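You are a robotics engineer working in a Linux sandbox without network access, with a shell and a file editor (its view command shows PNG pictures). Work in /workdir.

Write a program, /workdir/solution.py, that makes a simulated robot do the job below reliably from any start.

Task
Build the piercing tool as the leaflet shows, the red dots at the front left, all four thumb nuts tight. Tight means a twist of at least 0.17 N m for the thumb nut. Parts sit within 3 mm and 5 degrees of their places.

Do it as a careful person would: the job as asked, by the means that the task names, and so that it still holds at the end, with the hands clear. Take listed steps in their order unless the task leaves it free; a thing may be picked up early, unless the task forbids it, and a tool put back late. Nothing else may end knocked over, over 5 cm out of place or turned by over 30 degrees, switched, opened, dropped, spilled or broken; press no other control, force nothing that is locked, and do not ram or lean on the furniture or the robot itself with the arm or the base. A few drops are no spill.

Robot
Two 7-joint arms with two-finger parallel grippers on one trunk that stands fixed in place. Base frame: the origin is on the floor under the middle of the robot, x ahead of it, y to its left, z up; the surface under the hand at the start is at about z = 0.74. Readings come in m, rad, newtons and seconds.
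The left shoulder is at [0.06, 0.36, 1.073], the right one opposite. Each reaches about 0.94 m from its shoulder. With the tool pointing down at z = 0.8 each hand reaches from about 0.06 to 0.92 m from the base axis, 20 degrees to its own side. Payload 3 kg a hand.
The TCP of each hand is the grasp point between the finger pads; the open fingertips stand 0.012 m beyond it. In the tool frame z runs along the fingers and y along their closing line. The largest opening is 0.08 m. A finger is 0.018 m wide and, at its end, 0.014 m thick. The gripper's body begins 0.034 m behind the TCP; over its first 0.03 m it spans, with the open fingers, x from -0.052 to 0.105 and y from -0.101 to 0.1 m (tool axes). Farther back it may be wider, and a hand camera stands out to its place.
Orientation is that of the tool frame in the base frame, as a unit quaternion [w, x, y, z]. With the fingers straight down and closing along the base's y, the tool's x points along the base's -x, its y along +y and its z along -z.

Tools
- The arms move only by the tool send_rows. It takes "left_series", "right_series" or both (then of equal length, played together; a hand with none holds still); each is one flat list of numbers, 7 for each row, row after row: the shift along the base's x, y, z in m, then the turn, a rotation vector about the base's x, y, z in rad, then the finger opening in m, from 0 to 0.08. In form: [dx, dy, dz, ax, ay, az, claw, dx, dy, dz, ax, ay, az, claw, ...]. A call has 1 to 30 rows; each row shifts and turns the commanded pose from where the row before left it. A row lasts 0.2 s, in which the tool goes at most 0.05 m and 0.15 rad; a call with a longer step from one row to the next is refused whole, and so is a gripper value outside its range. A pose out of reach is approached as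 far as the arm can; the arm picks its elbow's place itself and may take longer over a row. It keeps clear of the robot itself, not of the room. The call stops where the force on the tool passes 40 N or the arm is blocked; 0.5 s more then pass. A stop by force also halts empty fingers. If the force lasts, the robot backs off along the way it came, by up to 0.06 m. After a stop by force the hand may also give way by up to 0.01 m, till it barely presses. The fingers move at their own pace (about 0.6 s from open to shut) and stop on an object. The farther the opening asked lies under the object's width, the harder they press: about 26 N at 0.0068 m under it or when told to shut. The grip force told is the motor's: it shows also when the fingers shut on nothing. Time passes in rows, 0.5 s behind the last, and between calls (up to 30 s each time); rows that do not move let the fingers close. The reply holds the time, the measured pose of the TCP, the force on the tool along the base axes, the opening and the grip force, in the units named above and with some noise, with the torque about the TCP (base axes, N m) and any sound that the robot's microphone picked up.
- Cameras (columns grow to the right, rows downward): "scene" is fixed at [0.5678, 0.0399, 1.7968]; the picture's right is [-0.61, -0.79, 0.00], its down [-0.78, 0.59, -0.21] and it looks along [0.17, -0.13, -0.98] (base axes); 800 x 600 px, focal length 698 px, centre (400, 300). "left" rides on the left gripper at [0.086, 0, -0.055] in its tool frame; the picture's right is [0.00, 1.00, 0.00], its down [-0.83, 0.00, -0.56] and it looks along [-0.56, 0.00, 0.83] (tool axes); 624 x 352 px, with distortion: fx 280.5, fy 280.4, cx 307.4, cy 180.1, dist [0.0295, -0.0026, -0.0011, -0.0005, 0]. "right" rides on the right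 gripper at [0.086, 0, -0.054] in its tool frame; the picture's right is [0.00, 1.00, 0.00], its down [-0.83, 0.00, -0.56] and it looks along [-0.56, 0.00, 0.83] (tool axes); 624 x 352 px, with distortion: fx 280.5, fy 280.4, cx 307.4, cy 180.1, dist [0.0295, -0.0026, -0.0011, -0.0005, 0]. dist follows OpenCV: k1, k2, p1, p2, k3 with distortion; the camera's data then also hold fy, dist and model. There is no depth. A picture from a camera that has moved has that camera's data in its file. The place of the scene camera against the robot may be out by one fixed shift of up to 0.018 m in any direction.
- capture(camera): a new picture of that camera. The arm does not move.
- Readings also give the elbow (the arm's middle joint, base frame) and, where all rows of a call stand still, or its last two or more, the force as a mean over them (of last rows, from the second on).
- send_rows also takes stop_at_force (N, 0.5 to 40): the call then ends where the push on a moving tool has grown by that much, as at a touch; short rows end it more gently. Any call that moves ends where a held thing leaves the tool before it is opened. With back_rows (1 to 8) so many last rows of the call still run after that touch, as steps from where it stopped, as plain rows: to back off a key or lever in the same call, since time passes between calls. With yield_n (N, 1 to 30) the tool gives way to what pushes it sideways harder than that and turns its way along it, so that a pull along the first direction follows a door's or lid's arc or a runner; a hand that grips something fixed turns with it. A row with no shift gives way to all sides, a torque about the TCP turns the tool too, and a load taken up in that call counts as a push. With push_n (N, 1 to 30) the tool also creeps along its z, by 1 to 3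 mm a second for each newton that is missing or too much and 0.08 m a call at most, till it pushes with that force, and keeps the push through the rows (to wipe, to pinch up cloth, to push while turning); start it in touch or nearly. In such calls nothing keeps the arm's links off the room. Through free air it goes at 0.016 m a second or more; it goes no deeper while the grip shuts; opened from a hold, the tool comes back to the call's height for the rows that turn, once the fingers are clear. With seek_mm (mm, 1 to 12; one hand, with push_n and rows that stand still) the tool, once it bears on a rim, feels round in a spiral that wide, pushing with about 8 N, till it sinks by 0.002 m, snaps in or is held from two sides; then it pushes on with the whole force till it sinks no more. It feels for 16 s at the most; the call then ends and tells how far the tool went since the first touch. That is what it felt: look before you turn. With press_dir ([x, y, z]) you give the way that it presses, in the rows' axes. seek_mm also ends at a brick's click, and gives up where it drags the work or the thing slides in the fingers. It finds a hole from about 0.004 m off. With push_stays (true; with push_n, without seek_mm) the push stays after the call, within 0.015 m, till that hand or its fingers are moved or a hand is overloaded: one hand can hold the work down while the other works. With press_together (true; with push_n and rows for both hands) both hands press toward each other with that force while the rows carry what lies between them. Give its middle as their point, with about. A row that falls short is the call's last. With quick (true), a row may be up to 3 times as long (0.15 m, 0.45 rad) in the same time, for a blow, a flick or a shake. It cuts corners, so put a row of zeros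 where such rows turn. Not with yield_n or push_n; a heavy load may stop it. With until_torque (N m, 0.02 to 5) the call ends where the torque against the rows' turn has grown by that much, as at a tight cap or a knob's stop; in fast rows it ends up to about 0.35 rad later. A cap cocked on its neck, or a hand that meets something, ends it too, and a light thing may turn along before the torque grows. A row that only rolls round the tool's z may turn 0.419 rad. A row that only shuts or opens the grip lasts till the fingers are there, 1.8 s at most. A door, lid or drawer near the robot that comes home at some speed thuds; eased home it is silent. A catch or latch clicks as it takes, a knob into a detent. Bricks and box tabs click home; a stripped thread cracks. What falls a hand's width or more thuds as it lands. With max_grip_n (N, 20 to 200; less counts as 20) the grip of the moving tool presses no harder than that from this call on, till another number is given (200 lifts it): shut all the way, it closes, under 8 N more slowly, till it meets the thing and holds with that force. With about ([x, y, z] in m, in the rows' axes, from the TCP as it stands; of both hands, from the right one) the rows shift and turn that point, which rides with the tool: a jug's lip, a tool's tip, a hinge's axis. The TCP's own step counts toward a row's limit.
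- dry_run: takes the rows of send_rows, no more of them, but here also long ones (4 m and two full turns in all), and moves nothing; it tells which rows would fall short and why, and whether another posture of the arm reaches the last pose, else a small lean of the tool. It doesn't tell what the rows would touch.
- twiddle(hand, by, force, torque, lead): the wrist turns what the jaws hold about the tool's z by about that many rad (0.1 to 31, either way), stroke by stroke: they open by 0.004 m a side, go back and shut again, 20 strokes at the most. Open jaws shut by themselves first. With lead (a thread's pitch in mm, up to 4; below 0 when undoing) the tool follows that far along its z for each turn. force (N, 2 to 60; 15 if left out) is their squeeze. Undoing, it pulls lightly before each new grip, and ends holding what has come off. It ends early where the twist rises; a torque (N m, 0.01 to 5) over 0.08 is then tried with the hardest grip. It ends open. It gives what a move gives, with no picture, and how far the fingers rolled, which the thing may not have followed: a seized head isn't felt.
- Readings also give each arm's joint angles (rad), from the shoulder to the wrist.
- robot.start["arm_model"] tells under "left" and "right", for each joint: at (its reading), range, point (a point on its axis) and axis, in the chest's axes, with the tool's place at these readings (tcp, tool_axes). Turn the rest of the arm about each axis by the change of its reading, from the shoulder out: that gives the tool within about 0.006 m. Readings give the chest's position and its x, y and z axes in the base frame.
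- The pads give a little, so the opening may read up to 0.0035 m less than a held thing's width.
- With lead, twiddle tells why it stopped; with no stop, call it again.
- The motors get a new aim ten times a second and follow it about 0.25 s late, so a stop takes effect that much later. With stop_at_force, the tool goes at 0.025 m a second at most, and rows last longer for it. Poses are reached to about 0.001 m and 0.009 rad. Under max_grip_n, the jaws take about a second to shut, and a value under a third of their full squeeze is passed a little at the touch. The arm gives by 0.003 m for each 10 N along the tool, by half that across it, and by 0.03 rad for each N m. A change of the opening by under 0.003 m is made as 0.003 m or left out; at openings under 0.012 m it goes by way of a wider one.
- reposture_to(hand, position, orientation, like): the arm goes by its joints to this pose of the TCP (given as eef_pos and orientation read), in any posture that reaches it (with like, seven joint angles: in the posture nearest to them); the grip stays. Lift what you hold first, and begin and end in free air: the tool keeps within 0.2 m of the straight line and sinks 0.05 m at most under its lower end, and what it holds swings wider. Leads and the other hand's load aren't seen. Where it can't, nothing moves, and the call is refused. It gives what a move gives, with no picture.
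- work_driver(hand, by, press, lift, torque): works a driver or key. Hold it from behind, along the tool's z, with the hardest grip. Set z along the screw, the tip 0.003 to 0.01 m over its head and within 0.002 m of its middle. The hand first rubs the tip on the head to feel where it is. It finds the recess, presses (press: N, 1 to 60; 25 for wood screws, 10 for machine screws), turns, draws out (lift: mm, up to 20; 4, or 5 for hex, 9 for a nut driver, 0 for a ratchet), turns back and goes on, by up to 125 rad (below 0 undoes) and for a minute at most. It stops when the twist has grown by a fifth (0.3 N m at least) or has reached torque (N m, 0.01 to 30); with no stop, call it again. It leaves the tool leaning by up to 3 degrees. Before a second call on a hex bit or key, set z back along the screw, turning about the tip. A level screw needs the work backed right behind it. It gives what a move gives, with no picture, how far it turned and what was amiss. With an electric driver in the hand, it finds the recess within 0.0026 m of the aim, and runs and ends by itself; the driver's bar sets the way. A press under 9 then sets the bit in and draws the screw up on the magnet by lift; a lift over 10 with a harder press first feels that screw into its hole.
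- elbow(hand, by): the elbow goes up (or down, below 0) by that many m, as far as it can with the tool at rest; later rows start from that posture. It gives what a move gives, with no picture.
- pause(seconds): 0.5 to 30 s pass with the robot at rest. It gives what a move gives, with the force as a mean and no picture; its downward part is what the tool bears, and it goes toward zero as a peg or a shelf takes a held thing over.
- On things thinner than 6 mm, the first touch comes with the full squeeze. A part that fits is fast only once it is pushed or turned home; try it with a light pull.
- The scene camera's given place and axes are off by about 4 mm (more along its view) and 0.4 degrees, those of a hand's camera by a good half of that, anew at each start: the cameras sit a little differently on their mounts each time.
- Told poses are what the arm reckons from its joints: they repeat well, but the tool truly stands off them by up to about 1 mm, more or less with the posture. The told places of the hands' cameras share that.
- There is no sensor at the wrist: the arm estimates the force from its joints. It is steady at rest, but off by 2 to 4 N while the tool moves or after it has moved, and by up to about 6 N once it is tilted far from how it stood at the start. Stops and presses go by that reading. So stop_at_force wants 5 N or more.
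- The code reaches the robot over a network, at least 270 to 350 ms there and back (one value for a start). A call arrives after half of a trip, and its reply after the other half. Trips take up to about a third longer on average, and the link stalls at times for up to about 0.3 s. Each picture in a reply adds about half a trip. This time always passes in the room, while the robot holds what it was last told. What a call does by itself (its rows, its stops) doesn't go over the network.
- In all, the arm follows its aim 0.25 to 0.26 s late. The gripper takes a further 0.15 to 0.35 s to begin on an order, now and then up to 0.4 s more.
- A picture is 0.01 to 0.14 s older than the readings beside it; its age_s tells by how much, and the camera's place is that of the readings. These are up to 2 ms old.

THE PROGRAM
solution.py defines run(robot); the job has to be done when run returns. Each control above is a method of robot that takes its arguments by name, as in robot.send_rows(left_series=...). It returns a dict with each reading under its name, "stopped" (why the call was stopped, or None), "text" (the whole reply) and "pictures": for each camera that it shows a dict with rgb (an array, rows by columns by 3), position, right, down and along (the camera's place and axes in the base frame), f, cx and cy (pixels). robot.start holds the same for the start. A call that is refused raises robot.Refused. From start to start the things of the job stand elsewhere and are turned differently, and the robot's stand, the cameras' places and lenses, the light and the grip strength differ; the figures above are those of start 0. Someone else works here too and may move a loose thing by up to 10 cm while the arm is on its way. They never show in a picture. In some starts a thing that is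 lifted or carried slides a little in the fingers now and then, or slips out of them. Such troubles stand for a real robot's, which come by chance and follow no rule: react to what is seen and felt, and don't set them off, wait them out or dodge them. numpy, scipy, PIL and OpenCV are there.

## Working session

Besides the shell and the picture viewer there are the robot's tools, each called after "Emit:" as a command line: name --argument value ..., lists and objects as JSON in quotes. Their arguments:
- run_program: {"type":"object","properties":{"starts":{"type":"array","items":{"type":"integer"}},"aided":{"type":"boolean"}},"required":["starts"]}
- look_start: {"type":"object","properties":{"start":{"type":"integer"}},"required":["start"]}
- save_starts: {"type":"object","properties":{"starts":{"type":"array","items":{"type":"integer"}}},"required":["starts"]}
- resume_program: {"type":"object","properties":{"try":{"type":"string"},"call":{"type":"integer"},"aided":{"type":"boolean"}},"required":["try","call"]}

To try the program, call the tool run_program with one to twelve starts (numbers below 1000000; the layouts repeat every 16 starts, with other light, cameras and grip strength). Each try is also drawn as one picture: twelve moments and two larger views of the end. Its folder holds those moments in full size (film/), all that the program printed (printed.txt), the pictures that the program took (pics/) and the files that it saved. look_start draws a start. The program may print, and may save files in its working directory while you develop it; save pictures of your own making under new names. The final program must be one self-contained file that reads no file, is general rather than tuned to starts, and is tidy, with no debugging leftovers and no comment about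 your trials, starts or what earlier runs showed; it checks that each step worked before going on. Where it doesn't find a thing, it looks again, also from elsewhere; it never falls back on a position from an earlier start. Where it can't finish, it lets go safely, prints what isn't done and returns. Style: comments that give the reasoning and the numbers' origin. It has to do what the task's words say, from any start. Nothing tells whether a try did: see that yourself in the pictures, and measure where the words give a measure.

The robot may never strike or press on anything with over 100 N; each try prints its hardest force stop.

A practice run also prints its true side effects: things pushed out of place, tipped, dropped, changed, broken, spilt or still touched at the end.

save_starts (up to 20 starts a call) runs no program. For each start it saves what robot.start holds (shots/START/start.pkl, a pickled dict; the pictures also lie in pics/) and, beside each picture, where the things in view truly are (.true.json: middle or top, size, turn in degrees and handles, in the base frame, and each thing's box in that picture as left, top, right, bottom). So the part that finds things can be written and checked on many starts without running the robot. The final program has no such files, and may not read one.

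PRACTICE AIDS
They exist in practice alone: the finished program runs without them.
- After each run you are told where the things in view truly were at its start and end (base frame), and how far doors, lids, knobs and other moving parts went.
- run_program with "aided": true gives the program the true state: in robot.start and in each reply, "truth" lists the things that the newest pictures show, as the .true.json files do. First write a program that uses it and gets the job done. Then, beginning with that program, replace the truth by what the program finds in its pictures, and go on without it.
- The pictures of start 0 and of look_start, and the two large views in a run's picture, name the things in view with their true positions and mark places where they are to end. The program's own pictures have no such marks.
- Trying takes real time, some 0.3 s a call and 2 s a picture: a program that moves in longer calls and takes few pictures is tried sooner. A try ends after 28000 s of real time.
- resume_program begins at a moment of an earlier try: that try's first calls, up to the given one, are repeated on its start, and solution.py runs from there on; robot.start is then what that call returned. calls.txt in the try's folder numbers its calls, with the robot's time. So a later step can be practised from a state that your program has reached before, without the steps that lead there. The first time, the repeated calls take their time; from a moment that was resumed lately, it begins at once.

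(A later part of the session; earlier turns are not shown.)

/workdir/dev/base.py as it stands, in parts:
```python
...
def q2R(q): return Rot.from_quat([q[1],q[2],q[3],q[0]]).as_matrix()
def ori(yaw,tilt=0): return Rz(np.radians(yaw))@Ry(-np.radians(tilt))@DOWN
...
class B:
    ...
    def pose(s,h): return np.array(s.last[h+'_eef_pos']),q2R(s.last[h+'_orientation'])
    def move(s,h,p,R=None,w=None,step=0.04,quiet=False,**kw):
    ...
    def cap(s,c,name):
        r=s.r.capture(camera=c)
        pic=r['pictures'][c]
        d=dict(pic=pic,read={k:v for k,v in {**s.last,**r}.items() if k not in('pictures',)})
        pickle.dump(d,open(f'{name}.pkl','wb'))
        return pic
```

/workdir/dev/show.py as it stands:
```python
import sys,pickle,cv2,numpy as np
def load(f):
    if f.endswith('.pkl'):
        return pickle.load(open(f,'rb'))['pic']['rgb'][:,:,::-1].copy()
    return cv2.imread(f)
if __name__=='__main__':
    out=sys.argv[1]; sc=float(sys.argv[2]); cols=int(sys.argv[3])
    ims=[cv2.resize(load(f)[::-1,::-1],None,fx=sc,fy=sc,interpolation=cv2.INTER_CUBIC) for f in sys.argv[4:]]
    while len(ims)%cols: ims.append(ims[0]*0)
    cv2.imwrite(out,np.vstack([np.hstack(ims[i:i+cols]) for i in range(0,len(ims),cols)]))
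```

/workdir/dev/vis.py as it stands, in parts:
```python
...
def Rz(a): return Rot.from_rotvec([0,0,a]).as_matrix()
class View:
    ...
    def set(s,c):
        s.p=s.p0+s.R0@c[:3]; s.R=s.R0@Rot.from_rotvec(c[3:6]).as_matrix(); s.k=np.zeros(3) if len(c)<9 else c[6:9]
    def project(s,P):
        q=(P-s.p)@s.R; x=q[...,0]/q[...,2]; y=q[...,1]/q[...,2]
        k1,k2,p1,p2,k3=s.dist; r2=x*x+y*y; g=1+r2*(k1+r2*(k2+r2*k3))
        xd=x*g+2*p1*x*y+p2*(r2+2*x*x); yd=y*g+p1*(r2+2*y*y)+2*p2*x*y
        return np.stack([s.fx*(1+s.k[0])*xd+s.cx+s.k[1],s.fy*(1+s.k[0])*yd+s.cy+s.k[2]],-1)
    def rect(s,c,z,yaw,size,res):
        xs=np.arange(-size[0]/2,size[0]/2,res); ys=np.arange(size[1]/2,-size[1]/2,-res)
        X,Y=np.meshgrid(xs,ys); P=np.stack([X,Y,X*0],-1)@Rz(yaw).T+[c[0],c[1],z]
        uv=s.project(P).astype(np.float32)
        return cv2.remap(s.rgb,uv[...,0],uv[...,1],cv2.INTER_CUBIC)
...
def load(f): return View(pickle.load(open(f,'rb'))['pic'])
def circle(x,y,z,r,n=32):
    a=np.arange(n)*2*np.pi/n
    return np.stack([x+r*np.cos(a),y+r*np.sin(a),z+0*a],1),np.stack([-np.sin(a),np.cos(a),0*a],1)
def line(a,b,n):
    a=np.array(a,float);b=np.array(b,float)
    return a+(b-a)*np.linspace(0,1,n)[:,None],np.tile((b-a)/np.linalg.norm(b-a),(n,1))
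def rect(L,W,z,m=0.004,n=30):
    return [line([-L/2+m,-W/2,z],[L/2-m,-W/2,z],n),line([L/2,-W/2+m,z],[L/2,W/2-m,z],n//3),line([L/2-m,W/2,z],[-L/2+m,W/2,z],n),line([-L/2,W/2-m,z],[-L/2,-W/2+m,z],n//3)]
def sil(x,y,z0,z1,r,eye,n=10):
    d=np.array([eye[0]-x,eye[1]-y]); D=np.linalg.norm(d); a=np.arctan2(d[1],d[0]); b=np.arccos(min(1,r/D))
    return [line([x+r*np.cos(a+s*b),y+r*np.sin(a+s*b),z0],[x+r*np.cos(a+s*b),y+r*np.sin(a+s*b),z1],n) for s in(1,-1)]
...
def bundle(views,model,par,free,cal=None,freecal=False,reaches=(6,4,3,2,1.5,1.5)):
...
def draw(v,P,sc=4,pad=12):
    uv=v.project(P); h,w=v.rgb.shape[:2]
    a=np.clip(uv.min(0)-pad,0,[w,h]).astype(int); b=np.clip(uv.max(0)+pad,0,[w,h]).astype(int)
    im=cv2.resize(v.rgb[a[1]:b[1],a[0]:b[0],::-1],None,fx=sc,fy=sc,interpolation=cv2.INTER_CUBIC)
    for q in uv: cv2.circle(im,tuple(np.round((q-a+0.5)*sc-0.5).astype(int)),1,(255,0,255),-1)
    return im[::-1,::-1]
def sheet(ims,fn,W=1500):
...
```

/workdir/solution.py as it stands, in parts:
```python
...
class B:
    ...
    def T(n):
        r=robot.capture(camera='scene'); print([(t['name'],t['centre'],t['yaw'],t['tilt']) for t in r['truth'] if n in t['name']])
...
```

Emit:
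run_program --starts '[0]' --aided true

```text
start 0: the program ran to its end; ended at 145 s after 85 calls; force stops 1, the hardest at 41 N; side effects: none; picture: runs/006_start0/film.png
truly, at the start (base frame, m): bolster middle [0.793, -0.109, 0.796], turned -82.0 degrees; die plate middle [0.901, -0.27, 0.747], turned -92.0 degrees; small die button middle [0.678, 0.186, 0.751], turned -86.0 degrees; small punch middle [0.881, 0.172, 0.773], turned -118.0 degrees; medium die button middle [0.754, 0.067, 0.751], turned -124.0 degrees; medium punch middle [0.857, 0.128, 0.773], turned -118.0 degrees; large die button middle [0.782, 0.107, 0.751], turned -69.0 degrees; large punch middle [0.904, 0.216, 0.773], turned -118.0 degrees; spacer middle [0.608, -0.054, 0.746], turned -90.0 degrees; spacer middle [0.679, 0.127, 0.746], turned -55.0 degrees; stripper plate middle [0.75, -0.371, 0.745], turned -88.0 degrees; die spring middle [0.624, 0.12, 0.77], turned -118.0 degrees; die spring middle [0.719, 0.175, 0.77], turned -81.0 degrees; punch holder middle [0.767, -0.509, 0.761], turned -16.0 degrees; backing plate middle [0.654, -0.356, 0.75], turned -126.0 degrees; thumb nut middle [0.703, -0.031, 0.747], turned -60.0 degrees
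truly, at the end (base frame, m): bolster middle [0.769, -0.176, 0.796], turned -92.0 degrees; die plate middle [0.901, -0.27, 0.747], turned -92.0 degrees; small die button middle [0.678, 0.186, 0.751], turned -86.0 degrees; small punch middle [0.881, 0.172, 0.773], turned -119.0 degrees; medium die button middle [0.754, 0.067, 0.751], turned -124.0 degrees; medium punch middle [0.857, 0.128, 0.773], turned -118.0 degrees; large die button middle [0.782, 0.107, 0.751], turned -69.0 degrees; large punch middle [0.904, 0.216, 0.773], turned -118.0 degrees; spacer middle [0.608, -0.054, 0.746], turned -90.0 degrees; spacer middle [0.679, 0.127, 0.746], turned -55.0 degrees; stripper plate middle [0.75, -0.371, 0.745], turned -88.0 degrees; die spring middle [0.624, 0.12, 0.77], turned -118.0 degrees; die spring middle [0.719, 0.175, 0.77], turned -81.0 degrees; punch holder middle [0.767, -0.509, 0.761], turned -16.0 degrees; backing plate middle [0.654, -0.356, 0.75], turned -126.0 degrees; thumb nut middle [0.703, -0.031, 0.747], turned -60.0 degrees

move right [ 0.8898 -0.2827  0.7638] err [ 6.6  0.  17.3] [ 27.  19. -19.] stopped in row 7 (right hand): the force on the tool passed its limit at 41 N (the readings are from after the stop); the commanded pose is now the measured one [1.3, -0.3, 2.8] 0.0
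[('die plate', [0.901, -0.27, 0.747], -92.0, 0)]
move right [ 0.8898 -0.2827  0.7888] err [ 3.4 -3.9  2.2] [  2. -14.  -6.] None [10.3, -3.5, 5.4] 0.0
move right [ 0.85 -0.33  0.92] err [-2.6  2.4 -3.5] [-16. -22.  20.] None [0.2, -0.5, -0.3] 0.0
move right [ 0.78 -0.25  0.93] err [-3.   2.6 -3. ] [-23.   3.  25.] None [1.1, -1.3, 0.7] 0.04
move right [ 0.8071 -0.2066  0.88  ] err [-3.   3.  -3.7] [-24.   4.  28.] None [1.0, -1.5, 0.4] 0.04
move right [ 0.8071 -0.2066  0.824 ] err [-0.1 -0.3  0.8] [ 0. -3.  0.] None [-0.4, -1.4, 0.7] 0.04
move right [ 0.8071 -0.2066  0.824 ] err [-1.1  0.5  0.4] [0. 0. 0.] None [-7.9, -2.5, 1.5] 0.0189
move right [ 0.7971 -0.2066  0.824 ] err [ 3.7 -1.3  0.3] [ 1. -4. -6.] None [13.2, -2.4, 0.5] 0.0189
move right [ 0.7871 -0.2066  0.824 ] err [ 3.8 -4.1  0.6] [-1. -4. -8.] None [12.6, -6.6, 1.2] 0.019
move right [ 0.7771 -0.2066  0.824 ] err [ 0.9 -4.2  0.8] [-1.  1. -0.] None [11.7, -13.3, 1.1] 0.019
move right [ 0.7671 -0.2066  0.824 ] err [ 0.9 -3.3  1. ] [-1.  1. -0.] None [6.3, -12.4, 2.8] 0.019
move right [ 0.768  -0.2099  0.825 ] err [-3.   4.9 -0.2] [6. 6. 8.] None [0.6, -0.3, 0.2] 0.04
move right [ 0.765  -0.205   0.8848] err [-0.3 -0.4  0.2] [0. 0. 0.] None [1.9, -0.7, -0.4] 0.04
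move right [ 0.765  -0.205   0.8848] err [-0.3 -0.3 -0.2] [-4.  2. -4.] None [0.9, -1.5, 0.7] 0.04
move right [ 0.765  -0.205   0.8248] err [ 0.  -0.9  0.3] [-4.  2.  2.] None [-0.3, -1.9, -1.0] 0.04
move right [ 0.765  -0.205   0.8248] err [-0.1 -7.5  0.1] [-4.  2. -6.] None [-2.2, -12.9, 0.2] 0.019
move right [ 0.765  -0.222   0.8248] err [-0.1  9.5  0.1] [2. 0. 4.] None [2.4, 2.3, -1.4] 0.019
move right [ 0.765  -0.239   0.8248] err [-1.7 10.6 -1. ] [ 2.  2. 16.] None [2.4, 21.6, 0.2] 0.019
move right [ 0.765  -0.256   0.8248] err [-1.   0.1 -2.5] [-2.  2.  0.] None [-0.9, 19.0, 0.5] 0.019
move right [ 0.765  -0.273   0.8248] err [-0.8 -0.8 -2.7] [-0.  2. -2.] None [-1.1, 20.2, 1.0] 0.019
move right [ 0.7642 -0.2738  0.8221] err [  1.  -10.9   0.3] [-4. -4. -8.] None [-0.2, 4.4, -0.5] 0.0407
move right [ 0.7652 -0.2847  0.9224] err [ 0.1 -2.2  0.1] [-2. -0. -4.] None [0.6, -1.5, -0.1] 0.04
move right [ 0.55 -0.35  1.05] err [ 0.3 -1.7 -0.7] [-2. -4. -2.] None [0.3, -1.1, 0.4] 0.04
```

```bash
cd /workdir; head -36 runs/006_start0/printed.txt | cut -c1-190 | sed 's/move //'; R=runs/006_start0; python3 dev/show.py v/a.png 1.5 2 $R/{stand4,stand6,punch0,punch1,punch3,die0}.pkl
```

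```text
right [ 0.55 -0.35  1.05] err [-0.2 -0.1  0.6] [ 2. -0.  2.] None [0.2, -0.9, 1.2] 0.0799
left [0.7  0.15 0.92] err [ 0.1 -0.5  0.1] [ 2.  4. -2.] None [-0.5, -0.3, -0.4] 0.0799
left [0.84 0.19 0.87] err [ 0.2  0.1 -1.4] [ 3.  2. -4.] None [-0.4, 1.0, -1.2] 0.0799
left [0.84 0.19 0.87] err [-0.1  0.  -0.1] [ 3.  1. -1.] None [0.3, -0.7, -0.5] 0.0799
left [0.83 0.22 0.88] err [ 0.2 -0.2 -0.7] [-1. -2. -4.] None [1.0, -0.2, -0.8] 0.0799
left [0.82 0.22 0.9 ] err [-0.1 -0.1 -0.8] [ 3. -5. -2.] None [1.9, 0.3, -0.4] 0.0799
left [0.86 0.19 0.89] err [-0.5  0.4 -1.5] [ 1. -4. -3.] None [-0.3, 1.0, 0.0] 0.0799
left [0.881 0.172 0.85 ] err [-0.4 -0.2 -1.5] [-3. -2.  1.] None [-0.2, 0.3, 0.2] 0.03
left [0.881 0.172 0.8  ] err [-0.2 -0.3 -0.4] [-4. -4. -1.] None [-0.1, -0.1, 0.5] 0.03
left [0.881 0.172 0.8  ] err [-0.4  0.  -0.8] [-5. -4.  1.] None [0.3, 0.0, 0.1] 0.0132
[-0.091, 1.213, 0.421, 1.15, -0.899, 0.293, -2.621]
left [0.881 0.172 0.87 ] err [-0.1  0.7 -1.2] [-3. -2.  1.] None [0.1, -0.3, -1.8] 0.0132
left [0.7  0.1  0.96] err [ 0.   0.8 -1.8] [ 2. -0. -2.] None [0.5, -0.3, -0.8] 0.0132
right [ 0.69 -0.04  0.99] err [0.2 0.6 0.7] [-2.  0. -3.] None [-0.4, -1.3, 1.2] 0.0799
left [0.881 0.172 0.87 ] err [-0.4 -0.4 -1.3] [-4.  2. -6.] None [-1.2, 1.8, -0.1] 0.0132
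left [0.881 0.172 0.802] err [ 0.5  0.2 -0.8] [-3.  4. -3.] None [0.0, -0.8, 0.2] 0.0132
left [0.881 0.172 0.802] err [ 0.5  0.2 -1. ] [-3.  4. -3.] None [0.0, -0.8, 0.5] 0.0301
left [0.86  0.172 0.9  ] err [ 0.2 -0.1 -1. ] [-4. -2. -1.] None [0.0, -0.7, -0.6] 0.0301
left [0.6 0.3 1. ] err [-0.3 -0.1 -1.6] [-0. -3.  0.] None [1.2, -0.8, -0.7] 0.0301
left [0.55 0.35 1.05] err [ 0.8 -0.4 -2.2] [4. 2. 4.] None [0.7, 0.6, 0.2] 0.0301
[('small punch', [0.881, 0.172, 0.773], -119.0, 0), ('medium punch', [0.857, 0.128, 0.773], -118.0, 0), ('large punch', [0.904, 0.216, 0.773], -118.0, 0), ('punch holder', [0.767, -0.509, 0.
right [ 0.75 -0.33  0.95] err [ 1.1  0.5 -0.2] [-3. -0.  4.] None [-0.7, -1.2, 0.3] 0.0
right [ 0.8  -0.33  0.92] err [0.4 0.6 0.9] [1. 1. 1.] None [0.1, -0.8, -0.5] 0.0
right [ 0.913 -0.283  0.87 ] err [0.9 0.5 0.7] [0. 2. 0.] None [0.3, -0.9, -0.5] 0.0
right [ 0.913 -0.283  0.78 ] err [0.5 0.5 0.5] [0. 2. 0.] None [0.2, -0.8, 0.6] 0.0
right [ 0.913 -0.283  0.76 ] err [0.8 0.3 8.8] [0. 2. 0.] stopped in row 17 (right hand): the force on the tool changed by as much as was asked; the commanded pose now lies on the row's
right [ 0.9138 -0.2827  0.7668] err [ 0.2 -0.1  2. ] [0. 2. 0.] None [-0.8, -0.6, 3.5] 0.0
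right [ 0.9098 -0.2827  0.7668] err [ 1.6 -1.1  2.1] [  1.  12. -10.] None [6.1, -1.2, 3.0] 0.0
right [ 0.9058 -0.2827  0.7668] err [ 2.  -1.8  1.8] [  7.  27. -25.] None [12.7, -3.2, 2.1] 0.0
right [ 0.9018 -0.2827  0.7668] err [ 3.  -2.6  3. ] [ 11.  35. -30.] None [13.4, -3.2, 2.7] 0.0
[('die plate', [0.901, -0.27, 0.747], -92.0, 0)]
right [ 0.9018 -0.2827  0.7638] err [ 2.5 -2.1  5. ] [ 18.  41. -32.] None [13.3, -3.7, 6.1] 0.0
right [ 0.8978 -0.2827  0.7638] err [ 2.  -0.3  7.6] [ 30.  35. -11.] None [21.7, -5.0, 14.8] 0.0
right [ 0.8938 -0.2827  0.7638] err [ 4.1  0.3 13.4] [26. -2.  6.] None [22.7, -4.9, 22.9] 0.0
right [ 0.8898 -0.2827  0.7638] err [ 6.6  0.  17.3] [ 27.  19. -19.] stopped in row 7 (right hand): the force on the tool passed its limit at 41 N (the readings are from after the stop
[('die plate', [0.901, -0.27, 0.747], -92.0, 0)]
```

View /workdir/v/a.png

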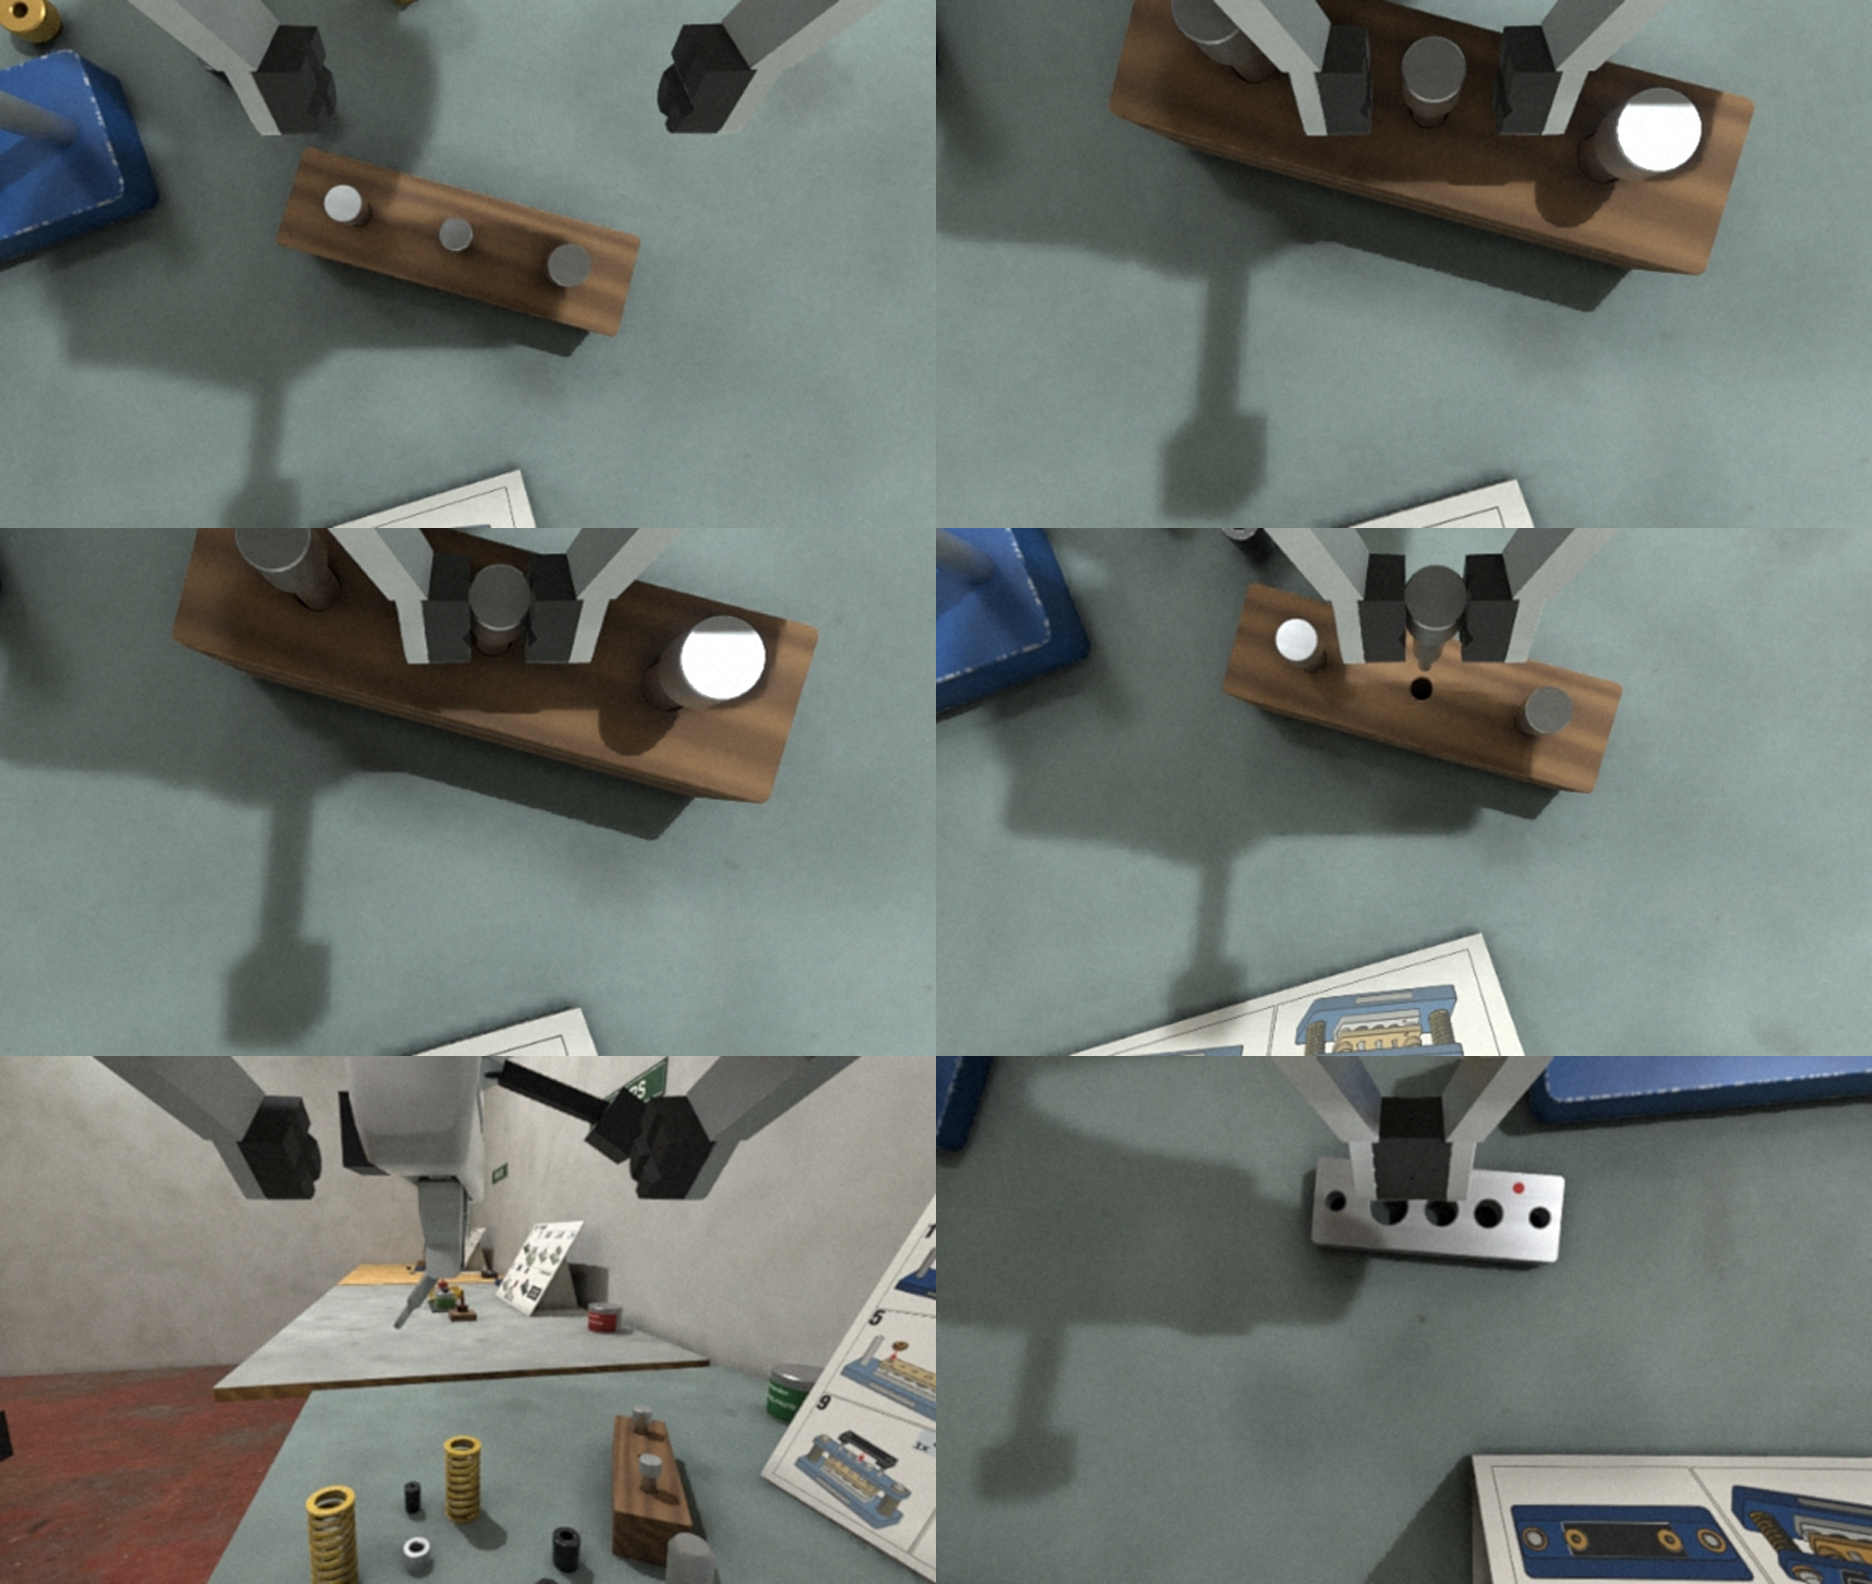

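```bash
cd /workdir/dev; cat > g4.py <<'EOF'
from vis import *
np.set_printoptions(suppress=True,linewidth=200)
R='../runs/006_start0/'
V=[load(R+f'stand{i}.pkl') for i in range(6)]
def m(p,eye):
    l=rect(p['L'],p['W'],0,0.005)
    for k in 'msl': l+=[circle(p['x'+k],p['y'+k],p['zt'],p['d'+k]/2)]
    return l
par=dict(x=.881,y=.172,z=.776,yaw=np.radians(-118),L=.15,W=.046,zt=.025,xm=.05,xs=0,xl=-.05,ym=0,ys=0,yl=0,dm=.016,ds=.014,dl=.018)
par,cal,pts=bundle(V,m,par,['x','y','z','yaw','L','W'],freecal=6,reaches=(10,8,6,4))
par,cal,pts=bundle(V,m,par,[k for k in par if k not in('xm','xl')],cal,freecal=6,reaches=(6,4,3,2,1.5))
ims=[draw(V[i],pts(V[i],par)[0],3) for i in (0,1)]
def rnd(p,eye):
    return [circle(0,0,0,p['D']/2),circle(0,0,0,p['d']/2)]+sil(0,0,-0.002,-p['h']+.002,p['Ds']/2,eye)
def one(V,cal,x,y,z,D,d,h):
    par=dict(x=x,y=y,z=z,yaw=0,D=D,Ds=D,d=d,h=h)
    par,_,pts=bundle(V,rnd,par,['x','y'],cal,reaches=(4,3))
    par,_,pts=bundle(V,rnd,par,['x','y','z','D','Ds','d'],cal,reaches=(3,2,1.5,1.5))
    return [draw(V[i],np.vstack([pts(V[i],par)[0],[par['x'],par['y'],.74]]),5) for i in (0,2)]
V=[load(R+f'small{i}.pkl') for i in range(6)]
ims+=one(V[:3],cal,.782,.107,.762,.019,.0105,.022)+one(V[:3],cal,.754,.067,.762,.016,.008,.022)+one(V[3:],cal,.678,.186,.762,.013,.006,.022)+one(V[3:],cal,.719,.175,.801,.029,.02,.06)[:1]
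V=[load(f'../runs/004_start0/nut{i}.pkl') for i in range(5)]; cr=np.load('cal.npy')
ims+=one(V,cr,.608,-.054,.752,.018,.0105,.012)
v=V[1]; 
ims+=one(V,cr,.651,-.058,.755,.024,.008,.009)
d=pickle.load(open(R+'punch3.pkl','rb')); v=View(d['pic']); v.set(cr)
from base import q2R,ori
p=np.array(d['read']['left_eef_pos']); Rt=q2R(d['read']['left_orientation'])@ori(-193,-35).T@Rz(np.radians(-13))
A,Z=np.meshgrid(np.arange(-.02,.02,.0001),np.arange(.005,-.06,-.0001))
uv=v.project(np.stack([A,0*A,Z],-1)@Rt.T+p).astype(np.float32); im=cv2.remap(v.rgb[...,::-1],uv[...,0],uv[...,1],cv2.INTER_CUBIC)
for k in range(50,650,100): cv2.line(im,(0,k),(60,k),(0,255,0))
ims.append(im)
sheet(ims,'../v/a.png')
EOF
python3 g4.py
```

```text
rms 0.25 n 1037 x=880.42 y=171.13 z=776.03 yaw=-118.75 L=169.82 W=50.14 [ 5.11 -1.35 -0.95 -2.12  0.9   3.75]
rms 0.21 n 1015 x=880.48 y=171.12 z=775.59 yaw=-118.78 L=170.02 W=50.23 zt=25.22 xs=-0.05 ym=-0.02 ys=0.08 yl=0.00 dm=15.95 ds=14.12 dl=18.08 [ 5.25 -1.32 -0.9  -1.03  0.25  3.98]
rms 0.52 n 249 x=782.32 y=107.09 
rms 0.31 n 242 x=782.17 y=107.11 z=762.49 D=19.23 Ds=17.93 d=9.59 
rms 0.57 n 251 x=753.87 y=67.24 
rms 0.32 n 249 x=753.71 y=67.39 z=762.48 D=16.37 Ds=15.09 d=7.21 
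rms 0.94 n 248 x=678.24 y=185.36 
rms 0.85 n 231 x=678.24 y=185.36 z=762.00 D=13.00 Ds=13.00 d=6.00 
rms 0.30 n 250 x=719.36 y=174.11 
rms 0.21 n 242 x=719.26 y=174.13 z=801.04 D=29.70 Ds=29.44 d=19.96 
rms 0.64 n 403 x=607.52 y=-54.39 
rms 0.44 n 394 x=607.65 y=-54.26 z=751.12 D=18.57 Ds=18.35 d=10.60 
rms 1.28 n 354 x=651.29 y=-57.61 
rms 0.54 n 309 x=651.09 y=-57.49 z=754.89 D=22.04 Ds=21.43 d=9.09 
```

View /workdir/v/a.png

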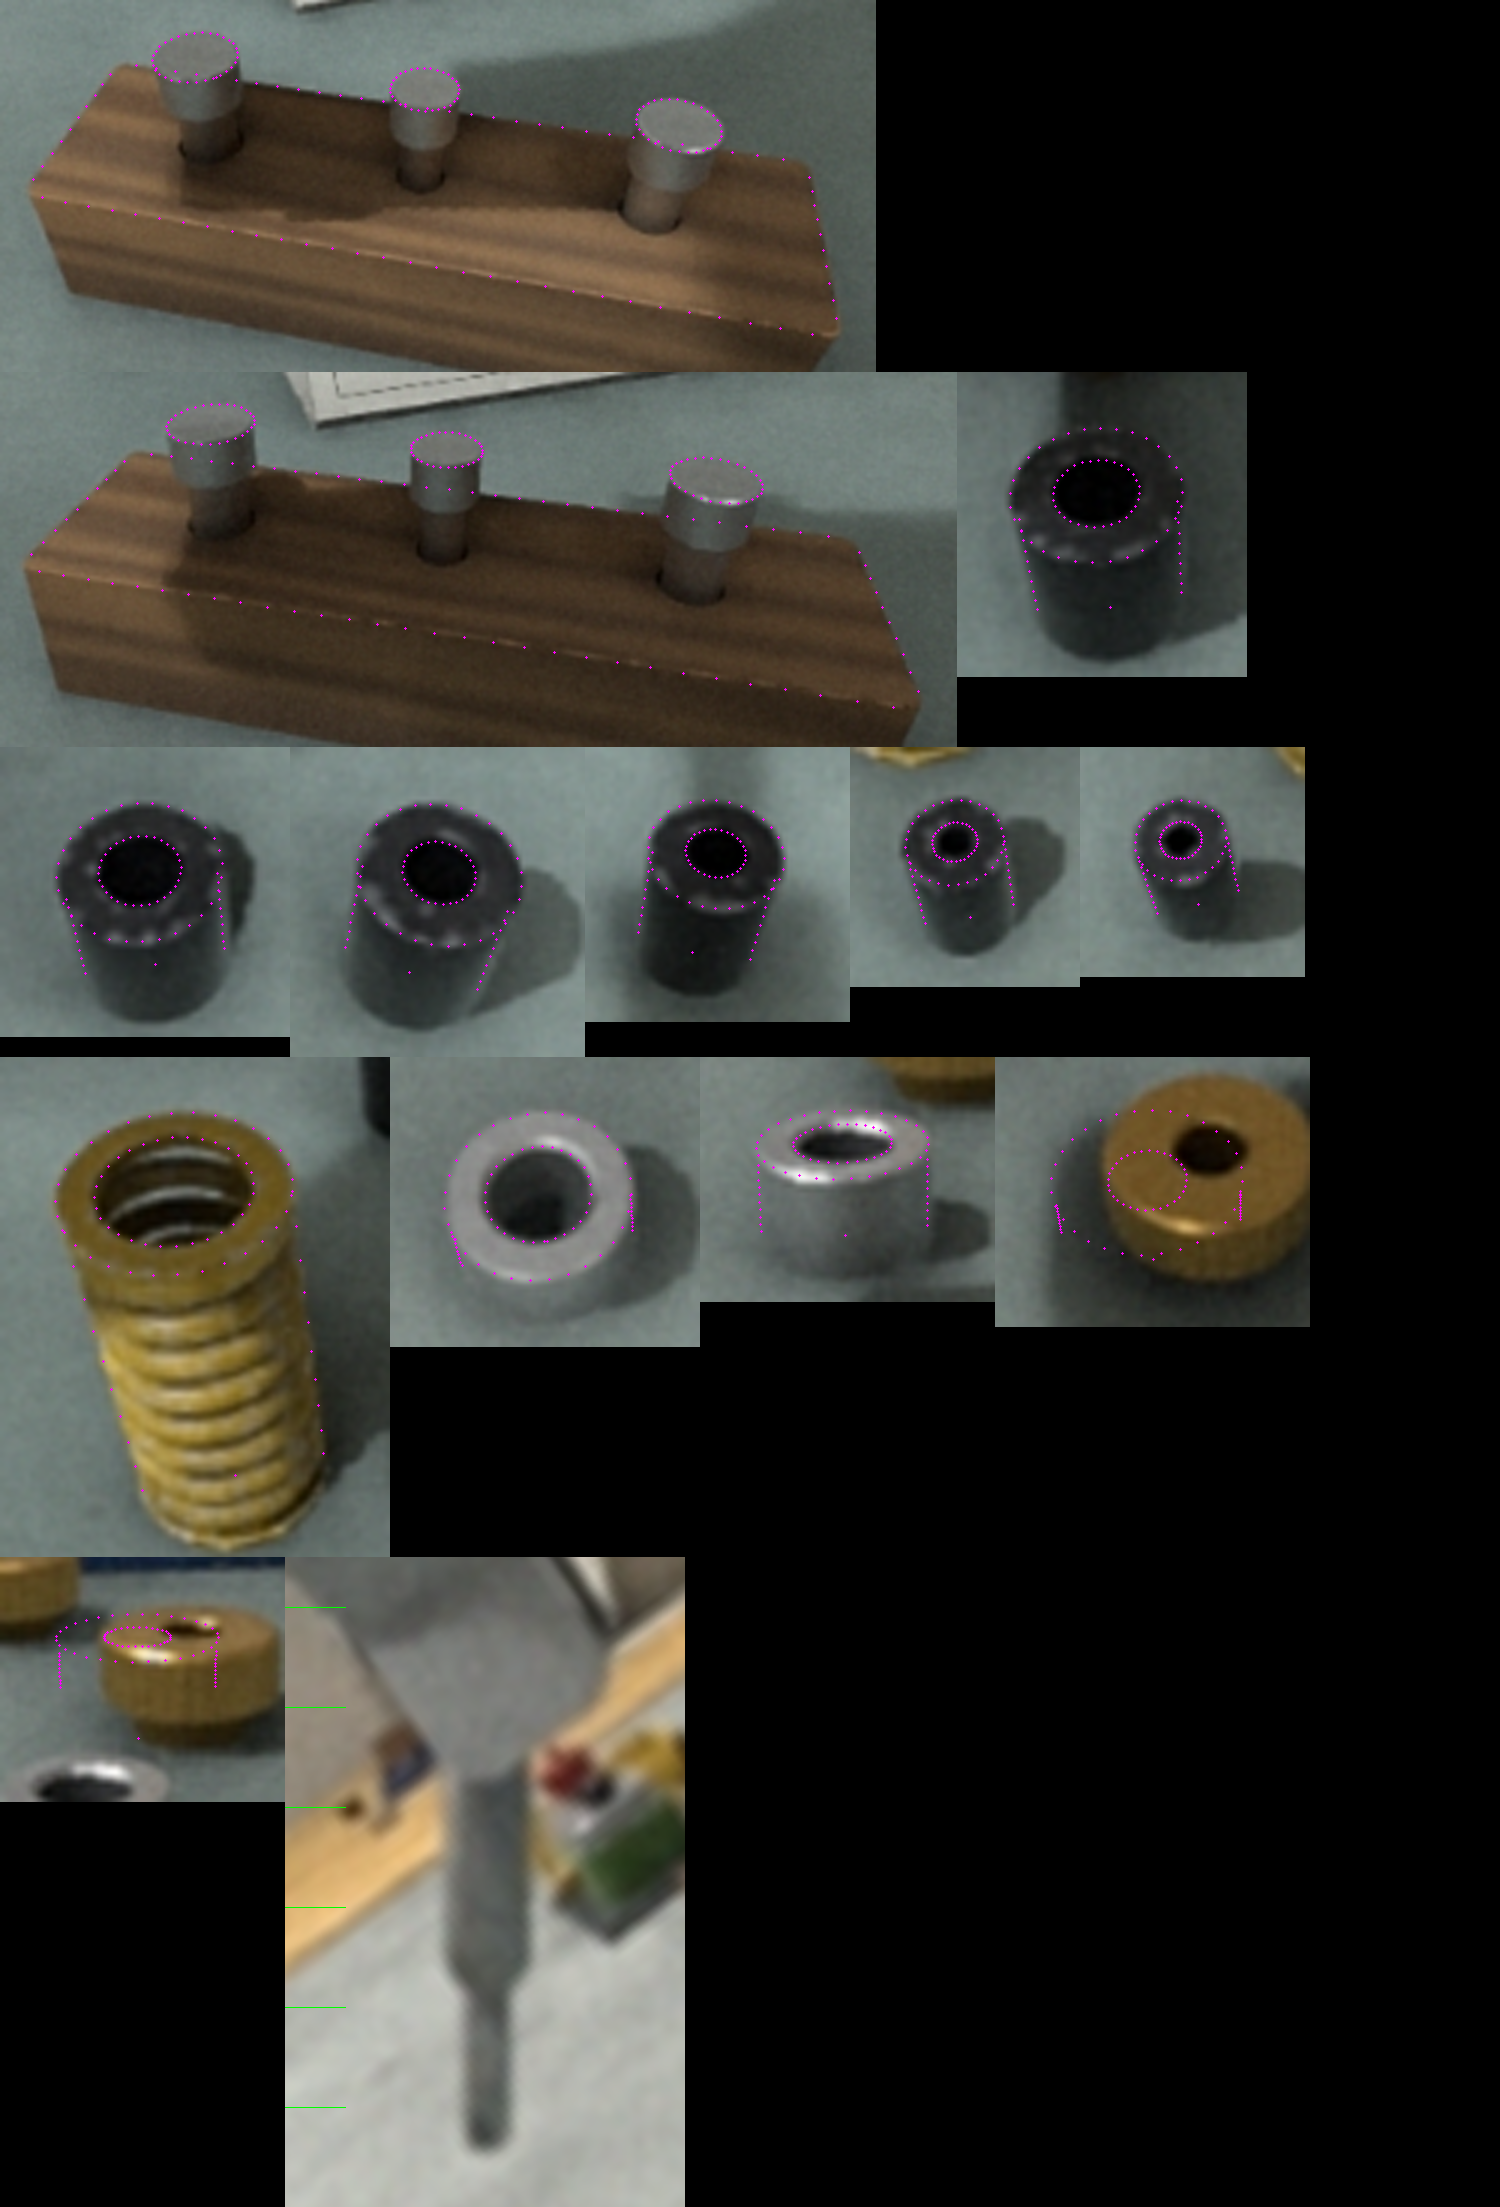

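```bash
cd /workdir; cat dev/base.py > solution.py; cat >> solution.py <<'EOF'
def run(robot):
    b=B(robot)
    def T(n):
        r=robot.capture(camera='scene'); l=[t for t in r['truth'] if t['name'].endswith(n)]; print([(t['name'],t['centre'],t['yaw'],t['tilt']) for t in l]); return l
    tr={t['name']:t for t in robot.start['truth']}
    c=np.array(tr['die plate']['centre']); 
    b.move('left',[0.5,0.4,1.05],quiet=True)
    b.move('right',[0.7,-0.35,0.95],ori(100),w=0,quiet=True);b.move('right',[0.8,-0.35,0.92],ori(180,-20),quiet=True)
    R=ori(180,-35)
    b.move('right',[c[0]-0.016,c[1],0.85],R,quiet=True); b.move('right',[c[0]-0.016,c[1],0.78],R,quiet=True); 
    b.move('right',[c[0]-0.016,c[1],0.76],R,step=0.001,stop_at_force=6)
    p=b.pose('right')[0]; b.cmd['right']=(p.copy(),R)
    for dz in (0.002,0.005,0.008):
        b.move('right',p-[0,0,dz],R)
        for k in range(2):
            p[0]-=0.005; b.move('right',p-[0,0,dz],R,step=0.002)
        T('die plate')
    b.move('right',p+[0,0,0.05],R,quiet=True)
    b.move('right',[0.7,-0.35,0.95],ori(100),quiet=True);b.move('right',[0.5,-0.4,1.05],ori(0),quiet=True)
    c=np.array(tr['small punch']['centre']); a=np.arctan2(c[1]-.36,c[0]-.06); u=np.array([np.cos(a),np.sin(a),0])
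    b.move('left',[0.7,0.3,0.97],ori(-100),w=0,quiet=True);b.move('left',[0.8,0.2,0.93],ori(np.degrees(a)-180,-20),quiet=True)
    R=ori(np.degrees(a)-180,-35)
    q=c-u*0.021
    b.move('left',[*(q-u*0.02)[:2],0.85],R,quiet=True); b.move('left',[*q[:2],0.80],R,quiet=True); 
    b.move('left',[*q[:2],0.785],R,step=0.001,stop_at_force=6)
    p=b.pose('left')[0]; b.cmd['left']=(p.copy(),R)
    for dz in (0.001,0.003):
        b.move('left',p-[0,0,dz],R)
        for k in range(2):
            p-=0.004*u; b.move('left',p-[0,0,dz],R,step=0.002)
        b.cap('left','s'); T('punch')
    b.move('left',p+[0,0,0.07],R,w=0.03,quiet=True)
    c=np.array([t for t in T('punch') if 'small' in t['name']][0]['centre'])
    b.move('left',[*c[:2],0.85],R,quiet=True);b.move('left',[*c[:2],0.80],R,step=0.01,quiet=True);b.move('left',[*c[:2],0.80],R,w=0)
    for k in range(1,5):
        b.move('left',np.r_[c[:2],0.80]-u*0.01*k,R,step=0.003)
    b.cap('left','s2');T('punch')
    b.move('left',b.cmd['left'][0],w=0.03); b.move('left',b.cmd['left'][0]+[0,0,0.1],quiet=True);T('punch')
EOF
```

```text
(no output)
```

Emit:
run_program --starts '[9]' --aided true

```text
start 9: the program ran to its end; ended at 81 s after 50 calls; force stops 0; side effects: none; picture: runs/007_start9/film.png
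truly, at the start (base frame, m): bolster middle [0.823, -0.123, 0.796], turned -83.0 degrees; die plate middle [0.923, -0.347, 0.747], turned -82.0 degrees; small die button middle [0.776, 0.069, 0.751], turned -101.0 degrees; small punch middle [0.898, 0.128, 0.773], turned -73.0 degrees; medium die button middle [0.702, 0.015, 0.751], turned -99.0 degrees; medium punch middle [0.912, 0.08, 0.773], turned -73.0 degrees; large die button middle [0.82, 0.151, 0.751], turned -66.0 degrees; large punch middle [0.883, 0.176, 0.773], turned -73.0 degrees; spacer middle [0.624, 0.012, 0.746], turned -57.0 degrees; spacer middle [0.741, 0.131, 0.746], turned -56.0 degrees; stripper plate middle [0.854, -0.338, 0.745], turned -87.0 degrees; die spring middle [0.709, 0.257, 0.77], turned -119.0 degrees; die spring middle [0.647, 0.223, 0.77], turned -64.0 degrees; punch holder middle [0.793, -0.51, 0.761], turned 24.0 degrees; backing plate middle [0.666, -0.351, 0.75], turned -111.0 degrees; thumb nut middle [0.621, -0.144, 0.747], turned -99.0 degrees
truly, at the end (base frame, m): bolster middle [0.823, -0.123, 0.796], turned -83.0 degrees; die plate middle [0.908, -0.347, 0.747], turned -82.0 degrees; small die button middle [0.776, 0.069, 0.751], turned -101.0 degrees; small punch middle [0.857, 0.14, 0.773], turned -73.0 degrees; medium die button middle [0.702, 0.015, 0.751], turned -99.0 degrees; medium punch middle [0.874, 0.092, 0.773], turned -71.0 degrees; large die button middle [0.817, 0.151, 0.751], turned -63.0 degrees; large punch middle [0.842, 0.187, 0.773], turned -72.0 degrees; spacer middle [0.624, 0.012, 0.746], turned -57.0 degrees; spacer middle [0.741, 0.131, 0.746], turned -56.0 degrees; stripper plate middle [0.849, -0.337, 0.745], turned -90.0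 degrees; punch holder middle [0.793, -0.51, 0.761], turned 24.0 degrees; backing plate middle [0.666, -0.351, 0.75], turned -111.0 degrees; thumb nut middle [0.621, -0.144, 0.747], turned -99.0 degrees; thumb nut middle [0.718, -0.047, 0.747], turned -67.0 degrees; thumb nut middle [0.67, -0.059, 0.747], turned -94.0 degrees
82.0, 0)]
move right [ 0.8866 -0.3463  0.761 ] err [1.9 0.4 7.8] [ 4. -7. -7.] None [7.9, 1.2, 21.5] 0.0
move right [ 0.8816 -0.3463  0.761 ] err [-1.3 -1.1  5.4] [ 13. -11.  -0.] None [-0.4, -1.7, 32.2] 0.0
move right [ 0.8766 -0.3463  0.761 ] err [ 3.5 -1.   5.5] [  3. -11.  -1.] None [4.7, -2.6, 37.7] 0.0
[('die plate', [0.903, -0.348, 0.759], -82.0, 36)]
move left [0.8778 0.1336 0.785 ] err [ 0.3 -0.3  5.9] [4. 1. 4.] stopped in row 16 (left hand): the force on the tool changed by as much as was asked; the commanded pose now lies on the row's line, as far along as the tool got [-1.2, -0.9, 0.3] 0.0
move left [0.8781 0.1333 0.7899] err [0.1 0.  1. ] [ 2. -0.  4.] None [-1.1, -1.0, 1.6] 0.0
move left [0.8742 0.1344 0.7899] err [0.4 0.1 0.9] [ 2. -0.  4.] None [-1.4, -2.8, 2.1] 0.0
move left [0.8704 0.1354 0.7899] err [0.5 0.6 0.9] [ 2. -2.  4.] None [0.4, -2.2, 3.5] 0.0
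[('small punch', [0.896, 0.128, 0.773], -73.0, 0), ('medium punch', [0.911, 0.081, 0.773], -73.0, 0), ('large punch', [0.881, 0.176, 0.773], -73.0, 0)]
move left [0.8704 0.1354 0.7879] err [0.4 0.6 2.9] [ 4. -2.  4.] None [-1.6, -1.9, 5.7] 0.0
move left [0.8665 0.1365 0.7879] err [ 1.8 -0.4  2.9] [ 4. -4.  2.] None [1.7, -2.1, 4.8] 0.0
move left [0.8627 0.1376 0.7879] err [ 2.  -0.4  2.8] [ 3. -5. -0.] None [2.6, -1.7, 4.6] 0.0
[('small punch', [0.895, 0.129, 0.774], -73.0, 1), ('medium punch', [0.909, 0.081, 0.774], -73.0, 1), ('large punch', [0.88, 0.176, 0.774], -73.0, 1)]
[('small punch', [0.894, 0.129, 0.773], -73.0, 0), ('medium punch', [0.909, 0.081, 0.773], -73.0, 0), ('large punch', [0.88, 0.176, 0.773], -73.0, 0)]
move left [0.894 0.129 0.8  ] err [ 0.1 -0.2 -0.2] [-4.  0.  2.] None [-1.1, -2.1, 0.7] 0.0132
move left [0.8844 0.1317 0.8   ] err [ 0.3 -0.1 -0.1] [-4. -1.  2.] None [-0.5, -1.8, 0.5] 0.0132
move left [0.8747 0.1343 0.8   ] err [1.2 0.3 0. ] [-4. -1.  2.] None [0.6, -1.6, 0.5] 0.0132
move left [0.8651 0.137  0.8   ] err [0.7 0.1 0. ] [-2.  0.  2.] None [0.2, -2.5, 0.9] 0.0132
move left [0.8555 0.1397 0.8   ] err [ 0.6  0.5 -0.4] [-4. -1.  2.] None [-1.3, -1.5, -0.2] 0.0132
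[('small punch', [0.856, 0.14, 0.774], -73.0, 1), ('medium punch', [0.874, 0.092, 0.773], -71.0, 0), ('large punch', [0.842, 0.187, 0.773], -72.0, 0)]
move left [0.8555 0.1397 0.8   ] err [ 0.7  0.5 -0.4] [-3.  0. -0.] None [-1.6, -1.3, -0.2] 0.0302
[('small punch', [0.857, 0.14, 0.773], -73.0, 0), ('medium punch', [0.874, 0.092, 0.773], -71.0, 0), ('large punch', [0.842, 0.187, 0.773], -72.0, 0)]
```

```bash
cd /workdir; cat runs/007_start9/printed.txt | cut -c1-200 | sed 's/move //; s/stopped in row.*\[/STOP [/'
```

```text
right [ 0.907 -0.347  0.76 ] err [-0.4  0.7  9. ] [-1. -0.  4.] stopped in row 17 (right hand): the force on the tool changed by as much as was asked; the commanded pose now lies on the row's lin
right [ 0.9066 -0.3463  0.767 ] err [ 0.2 -0.1  2. ] [ 1. -3.  4.] None [-0.2, 0.4, 3.6] 0.0
right [ 0.9016 -0.3463  0.767 ] err [ 0.5 -0.3  2. ] [ 1. -5.  4.] None [0.4, -0.1, 2.6] 0.0
right [ 0.8966 -0.3463  0.767 ] err [0.4 0.2 1.9] [-1. -5.  2.] None [2.8, 0.6, 3.6] 0.0
[('die plate', [0.92, -0.347, 0.747], -82.0, 0)]
right [ 0.8966 -0.3463  0.764 ] err [0.3 0.2 4.9] [ 1. -5.  3.] None [0.4, -0.1, 8.2] 0.0
right [ 0.8916 -0.3463  0.764 ] err [1.7 0.2 4.8] [ 3. -9.  3.] None [4.8, 0.0, 5.9] 0.0
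right [ 0.8866 -0.3463  0.764 ] err [1.9 0.5 4.9] [-3. -9.  1.] None [7.0, 0.4, 11.1] 0.0
[('die plate', [0.912, -0.347, 0.747], -82.0, 0)]
right [ 0.8866 -0.3463  0.761 ] err [1.9 0.4 7.8] [ 4. -7. -7.] None [7.9, 1.2, 21.5] 0.0
right [ 0.8816 -0.3463  0.761 ] err [-1.3 -1.1  5.4] [ 13. -11.  -0.] None [-0.4, -1.7, 32.2] 0.0
right [ 0.8766 -0.3463  0.761 ] err [ 3.5 -1.   5.5] [  3. -11.  -1.] None [4.7, -2.6, 37.7] 0.0
[('die plate', [0.903, -0.348, 0.759], -82.0, 36)]
left [0.8778 0.1336 0.785 ] err [ 0.3 -0.3  5.9] [4. 1. 4.] stopped in row 16 (left hand): the force on the tool changed by as much as was asked; the commanded pose now lies on the row's line, as
left [0.8781 0.1333 0.7899] err [0.1 0.  1. ] [ 2. -0.  4.] None [-1.1, -1.0, 1.6] 0.0
left [0.8742 0.1344 0.7899] err [0.4 0.1 0.9] [ 2. -0.  4.] None [-1.4, -2.8, 2.1] 0.0
left [0.8704 0.1354 0.7899] err [0.5 0.6 0.9] [ 2. -2.  4.] None [0.4, -2.2, 3.5] 0.0
[('small punch', [0.896, 0.128, 0.773], -73.0, 0), ('medium punch', [0.911, 0.081, 0.773], -73.0, 0), ('large punch', [0.881, 0.176, 0.773], -73.0, 0)]
left [0.8704 0.1354 0.7879] err [0.4 0.6 2.9] [ 4. -2.  4.] None [-1.6, -1.9, 5.7] 0.0
left [0.8665 0.1365 0.7879] err [ 1.8 -0.4  2.9] [ 4. -4.  2.] None [1.7, -2.1, 4.8] 0.0
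left [0.8627 0.1376 0.7879] err [ 2.  -0.4  2.8] [ 3. -5. -0.] None [2.6, -1.7, 4.6] 0.0
[('small punch', [0.895, 0.129, 0.774], -73.0, 1), ('medium punch', [0.909, 0.081, 0.774], -73.0, 1), ('large punch', [0.88, 0.176, 0.774], -73.0, 1)]
[('small punch', [0.894, 0.129, 0.773], -73.0, 0), ('medium punch', [0.909, 0.081, 0.773], -73.0, 0), ('large punch', [0.88, 0.176, 0.773], -73.0, 0)]
left [0.894 0.129 0.8  ] err [ 0.1 -0.2 -0.2] [-4.  0.  2.] None [-1.1, -2.1, 0.7] 0.0132
left [0.8844 0.1317 0.8   ] err [ 0.3 -0.1 -0.1] [-4. -1.  2.] None [-0.5, -1.8, 0.5] 0.0132
left [0.8747 0.1343 0.8   ] err [1.2 0.3 0. ] [-4. -1.  2.] None [0.6, -1.6, 0.5] 0.0132
left [0.8651 0.137  0.8   ] err [0.7 0.1 0. ] [-2.  0.  2.] None [0.2, -2.5, 0.9] 0.0132
left [0.8555 0.1397 0.8   ] err [ 0.6  0.5 -0.4] [-4. -1.  2.] None [-1.3, -1.5, -0.2] 0.0132
[('small punch', [0.856, 0.14, 0.774], -73.0, 1), ('medium punch', [0.874, 0.092, 0.773], -71.0, 0), ('large punch', [0.842, 0.187, 0.773], -72.0, 0)]
left [0.8555 0.1397 0.8   ] err [ 0.7  0.5 -0.4] [-3.  0. -0.] None [-1.6, -1.3, -0.2] 0.0302
[('small punch', [0.857, 0.14, 0.773], -73.0, 0), ('medium punch', [0.874, 0.092, 0.773], -71.0, 0), ('large punch', [0.842, 0.187, 0.773], -72.0, 0)]
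```

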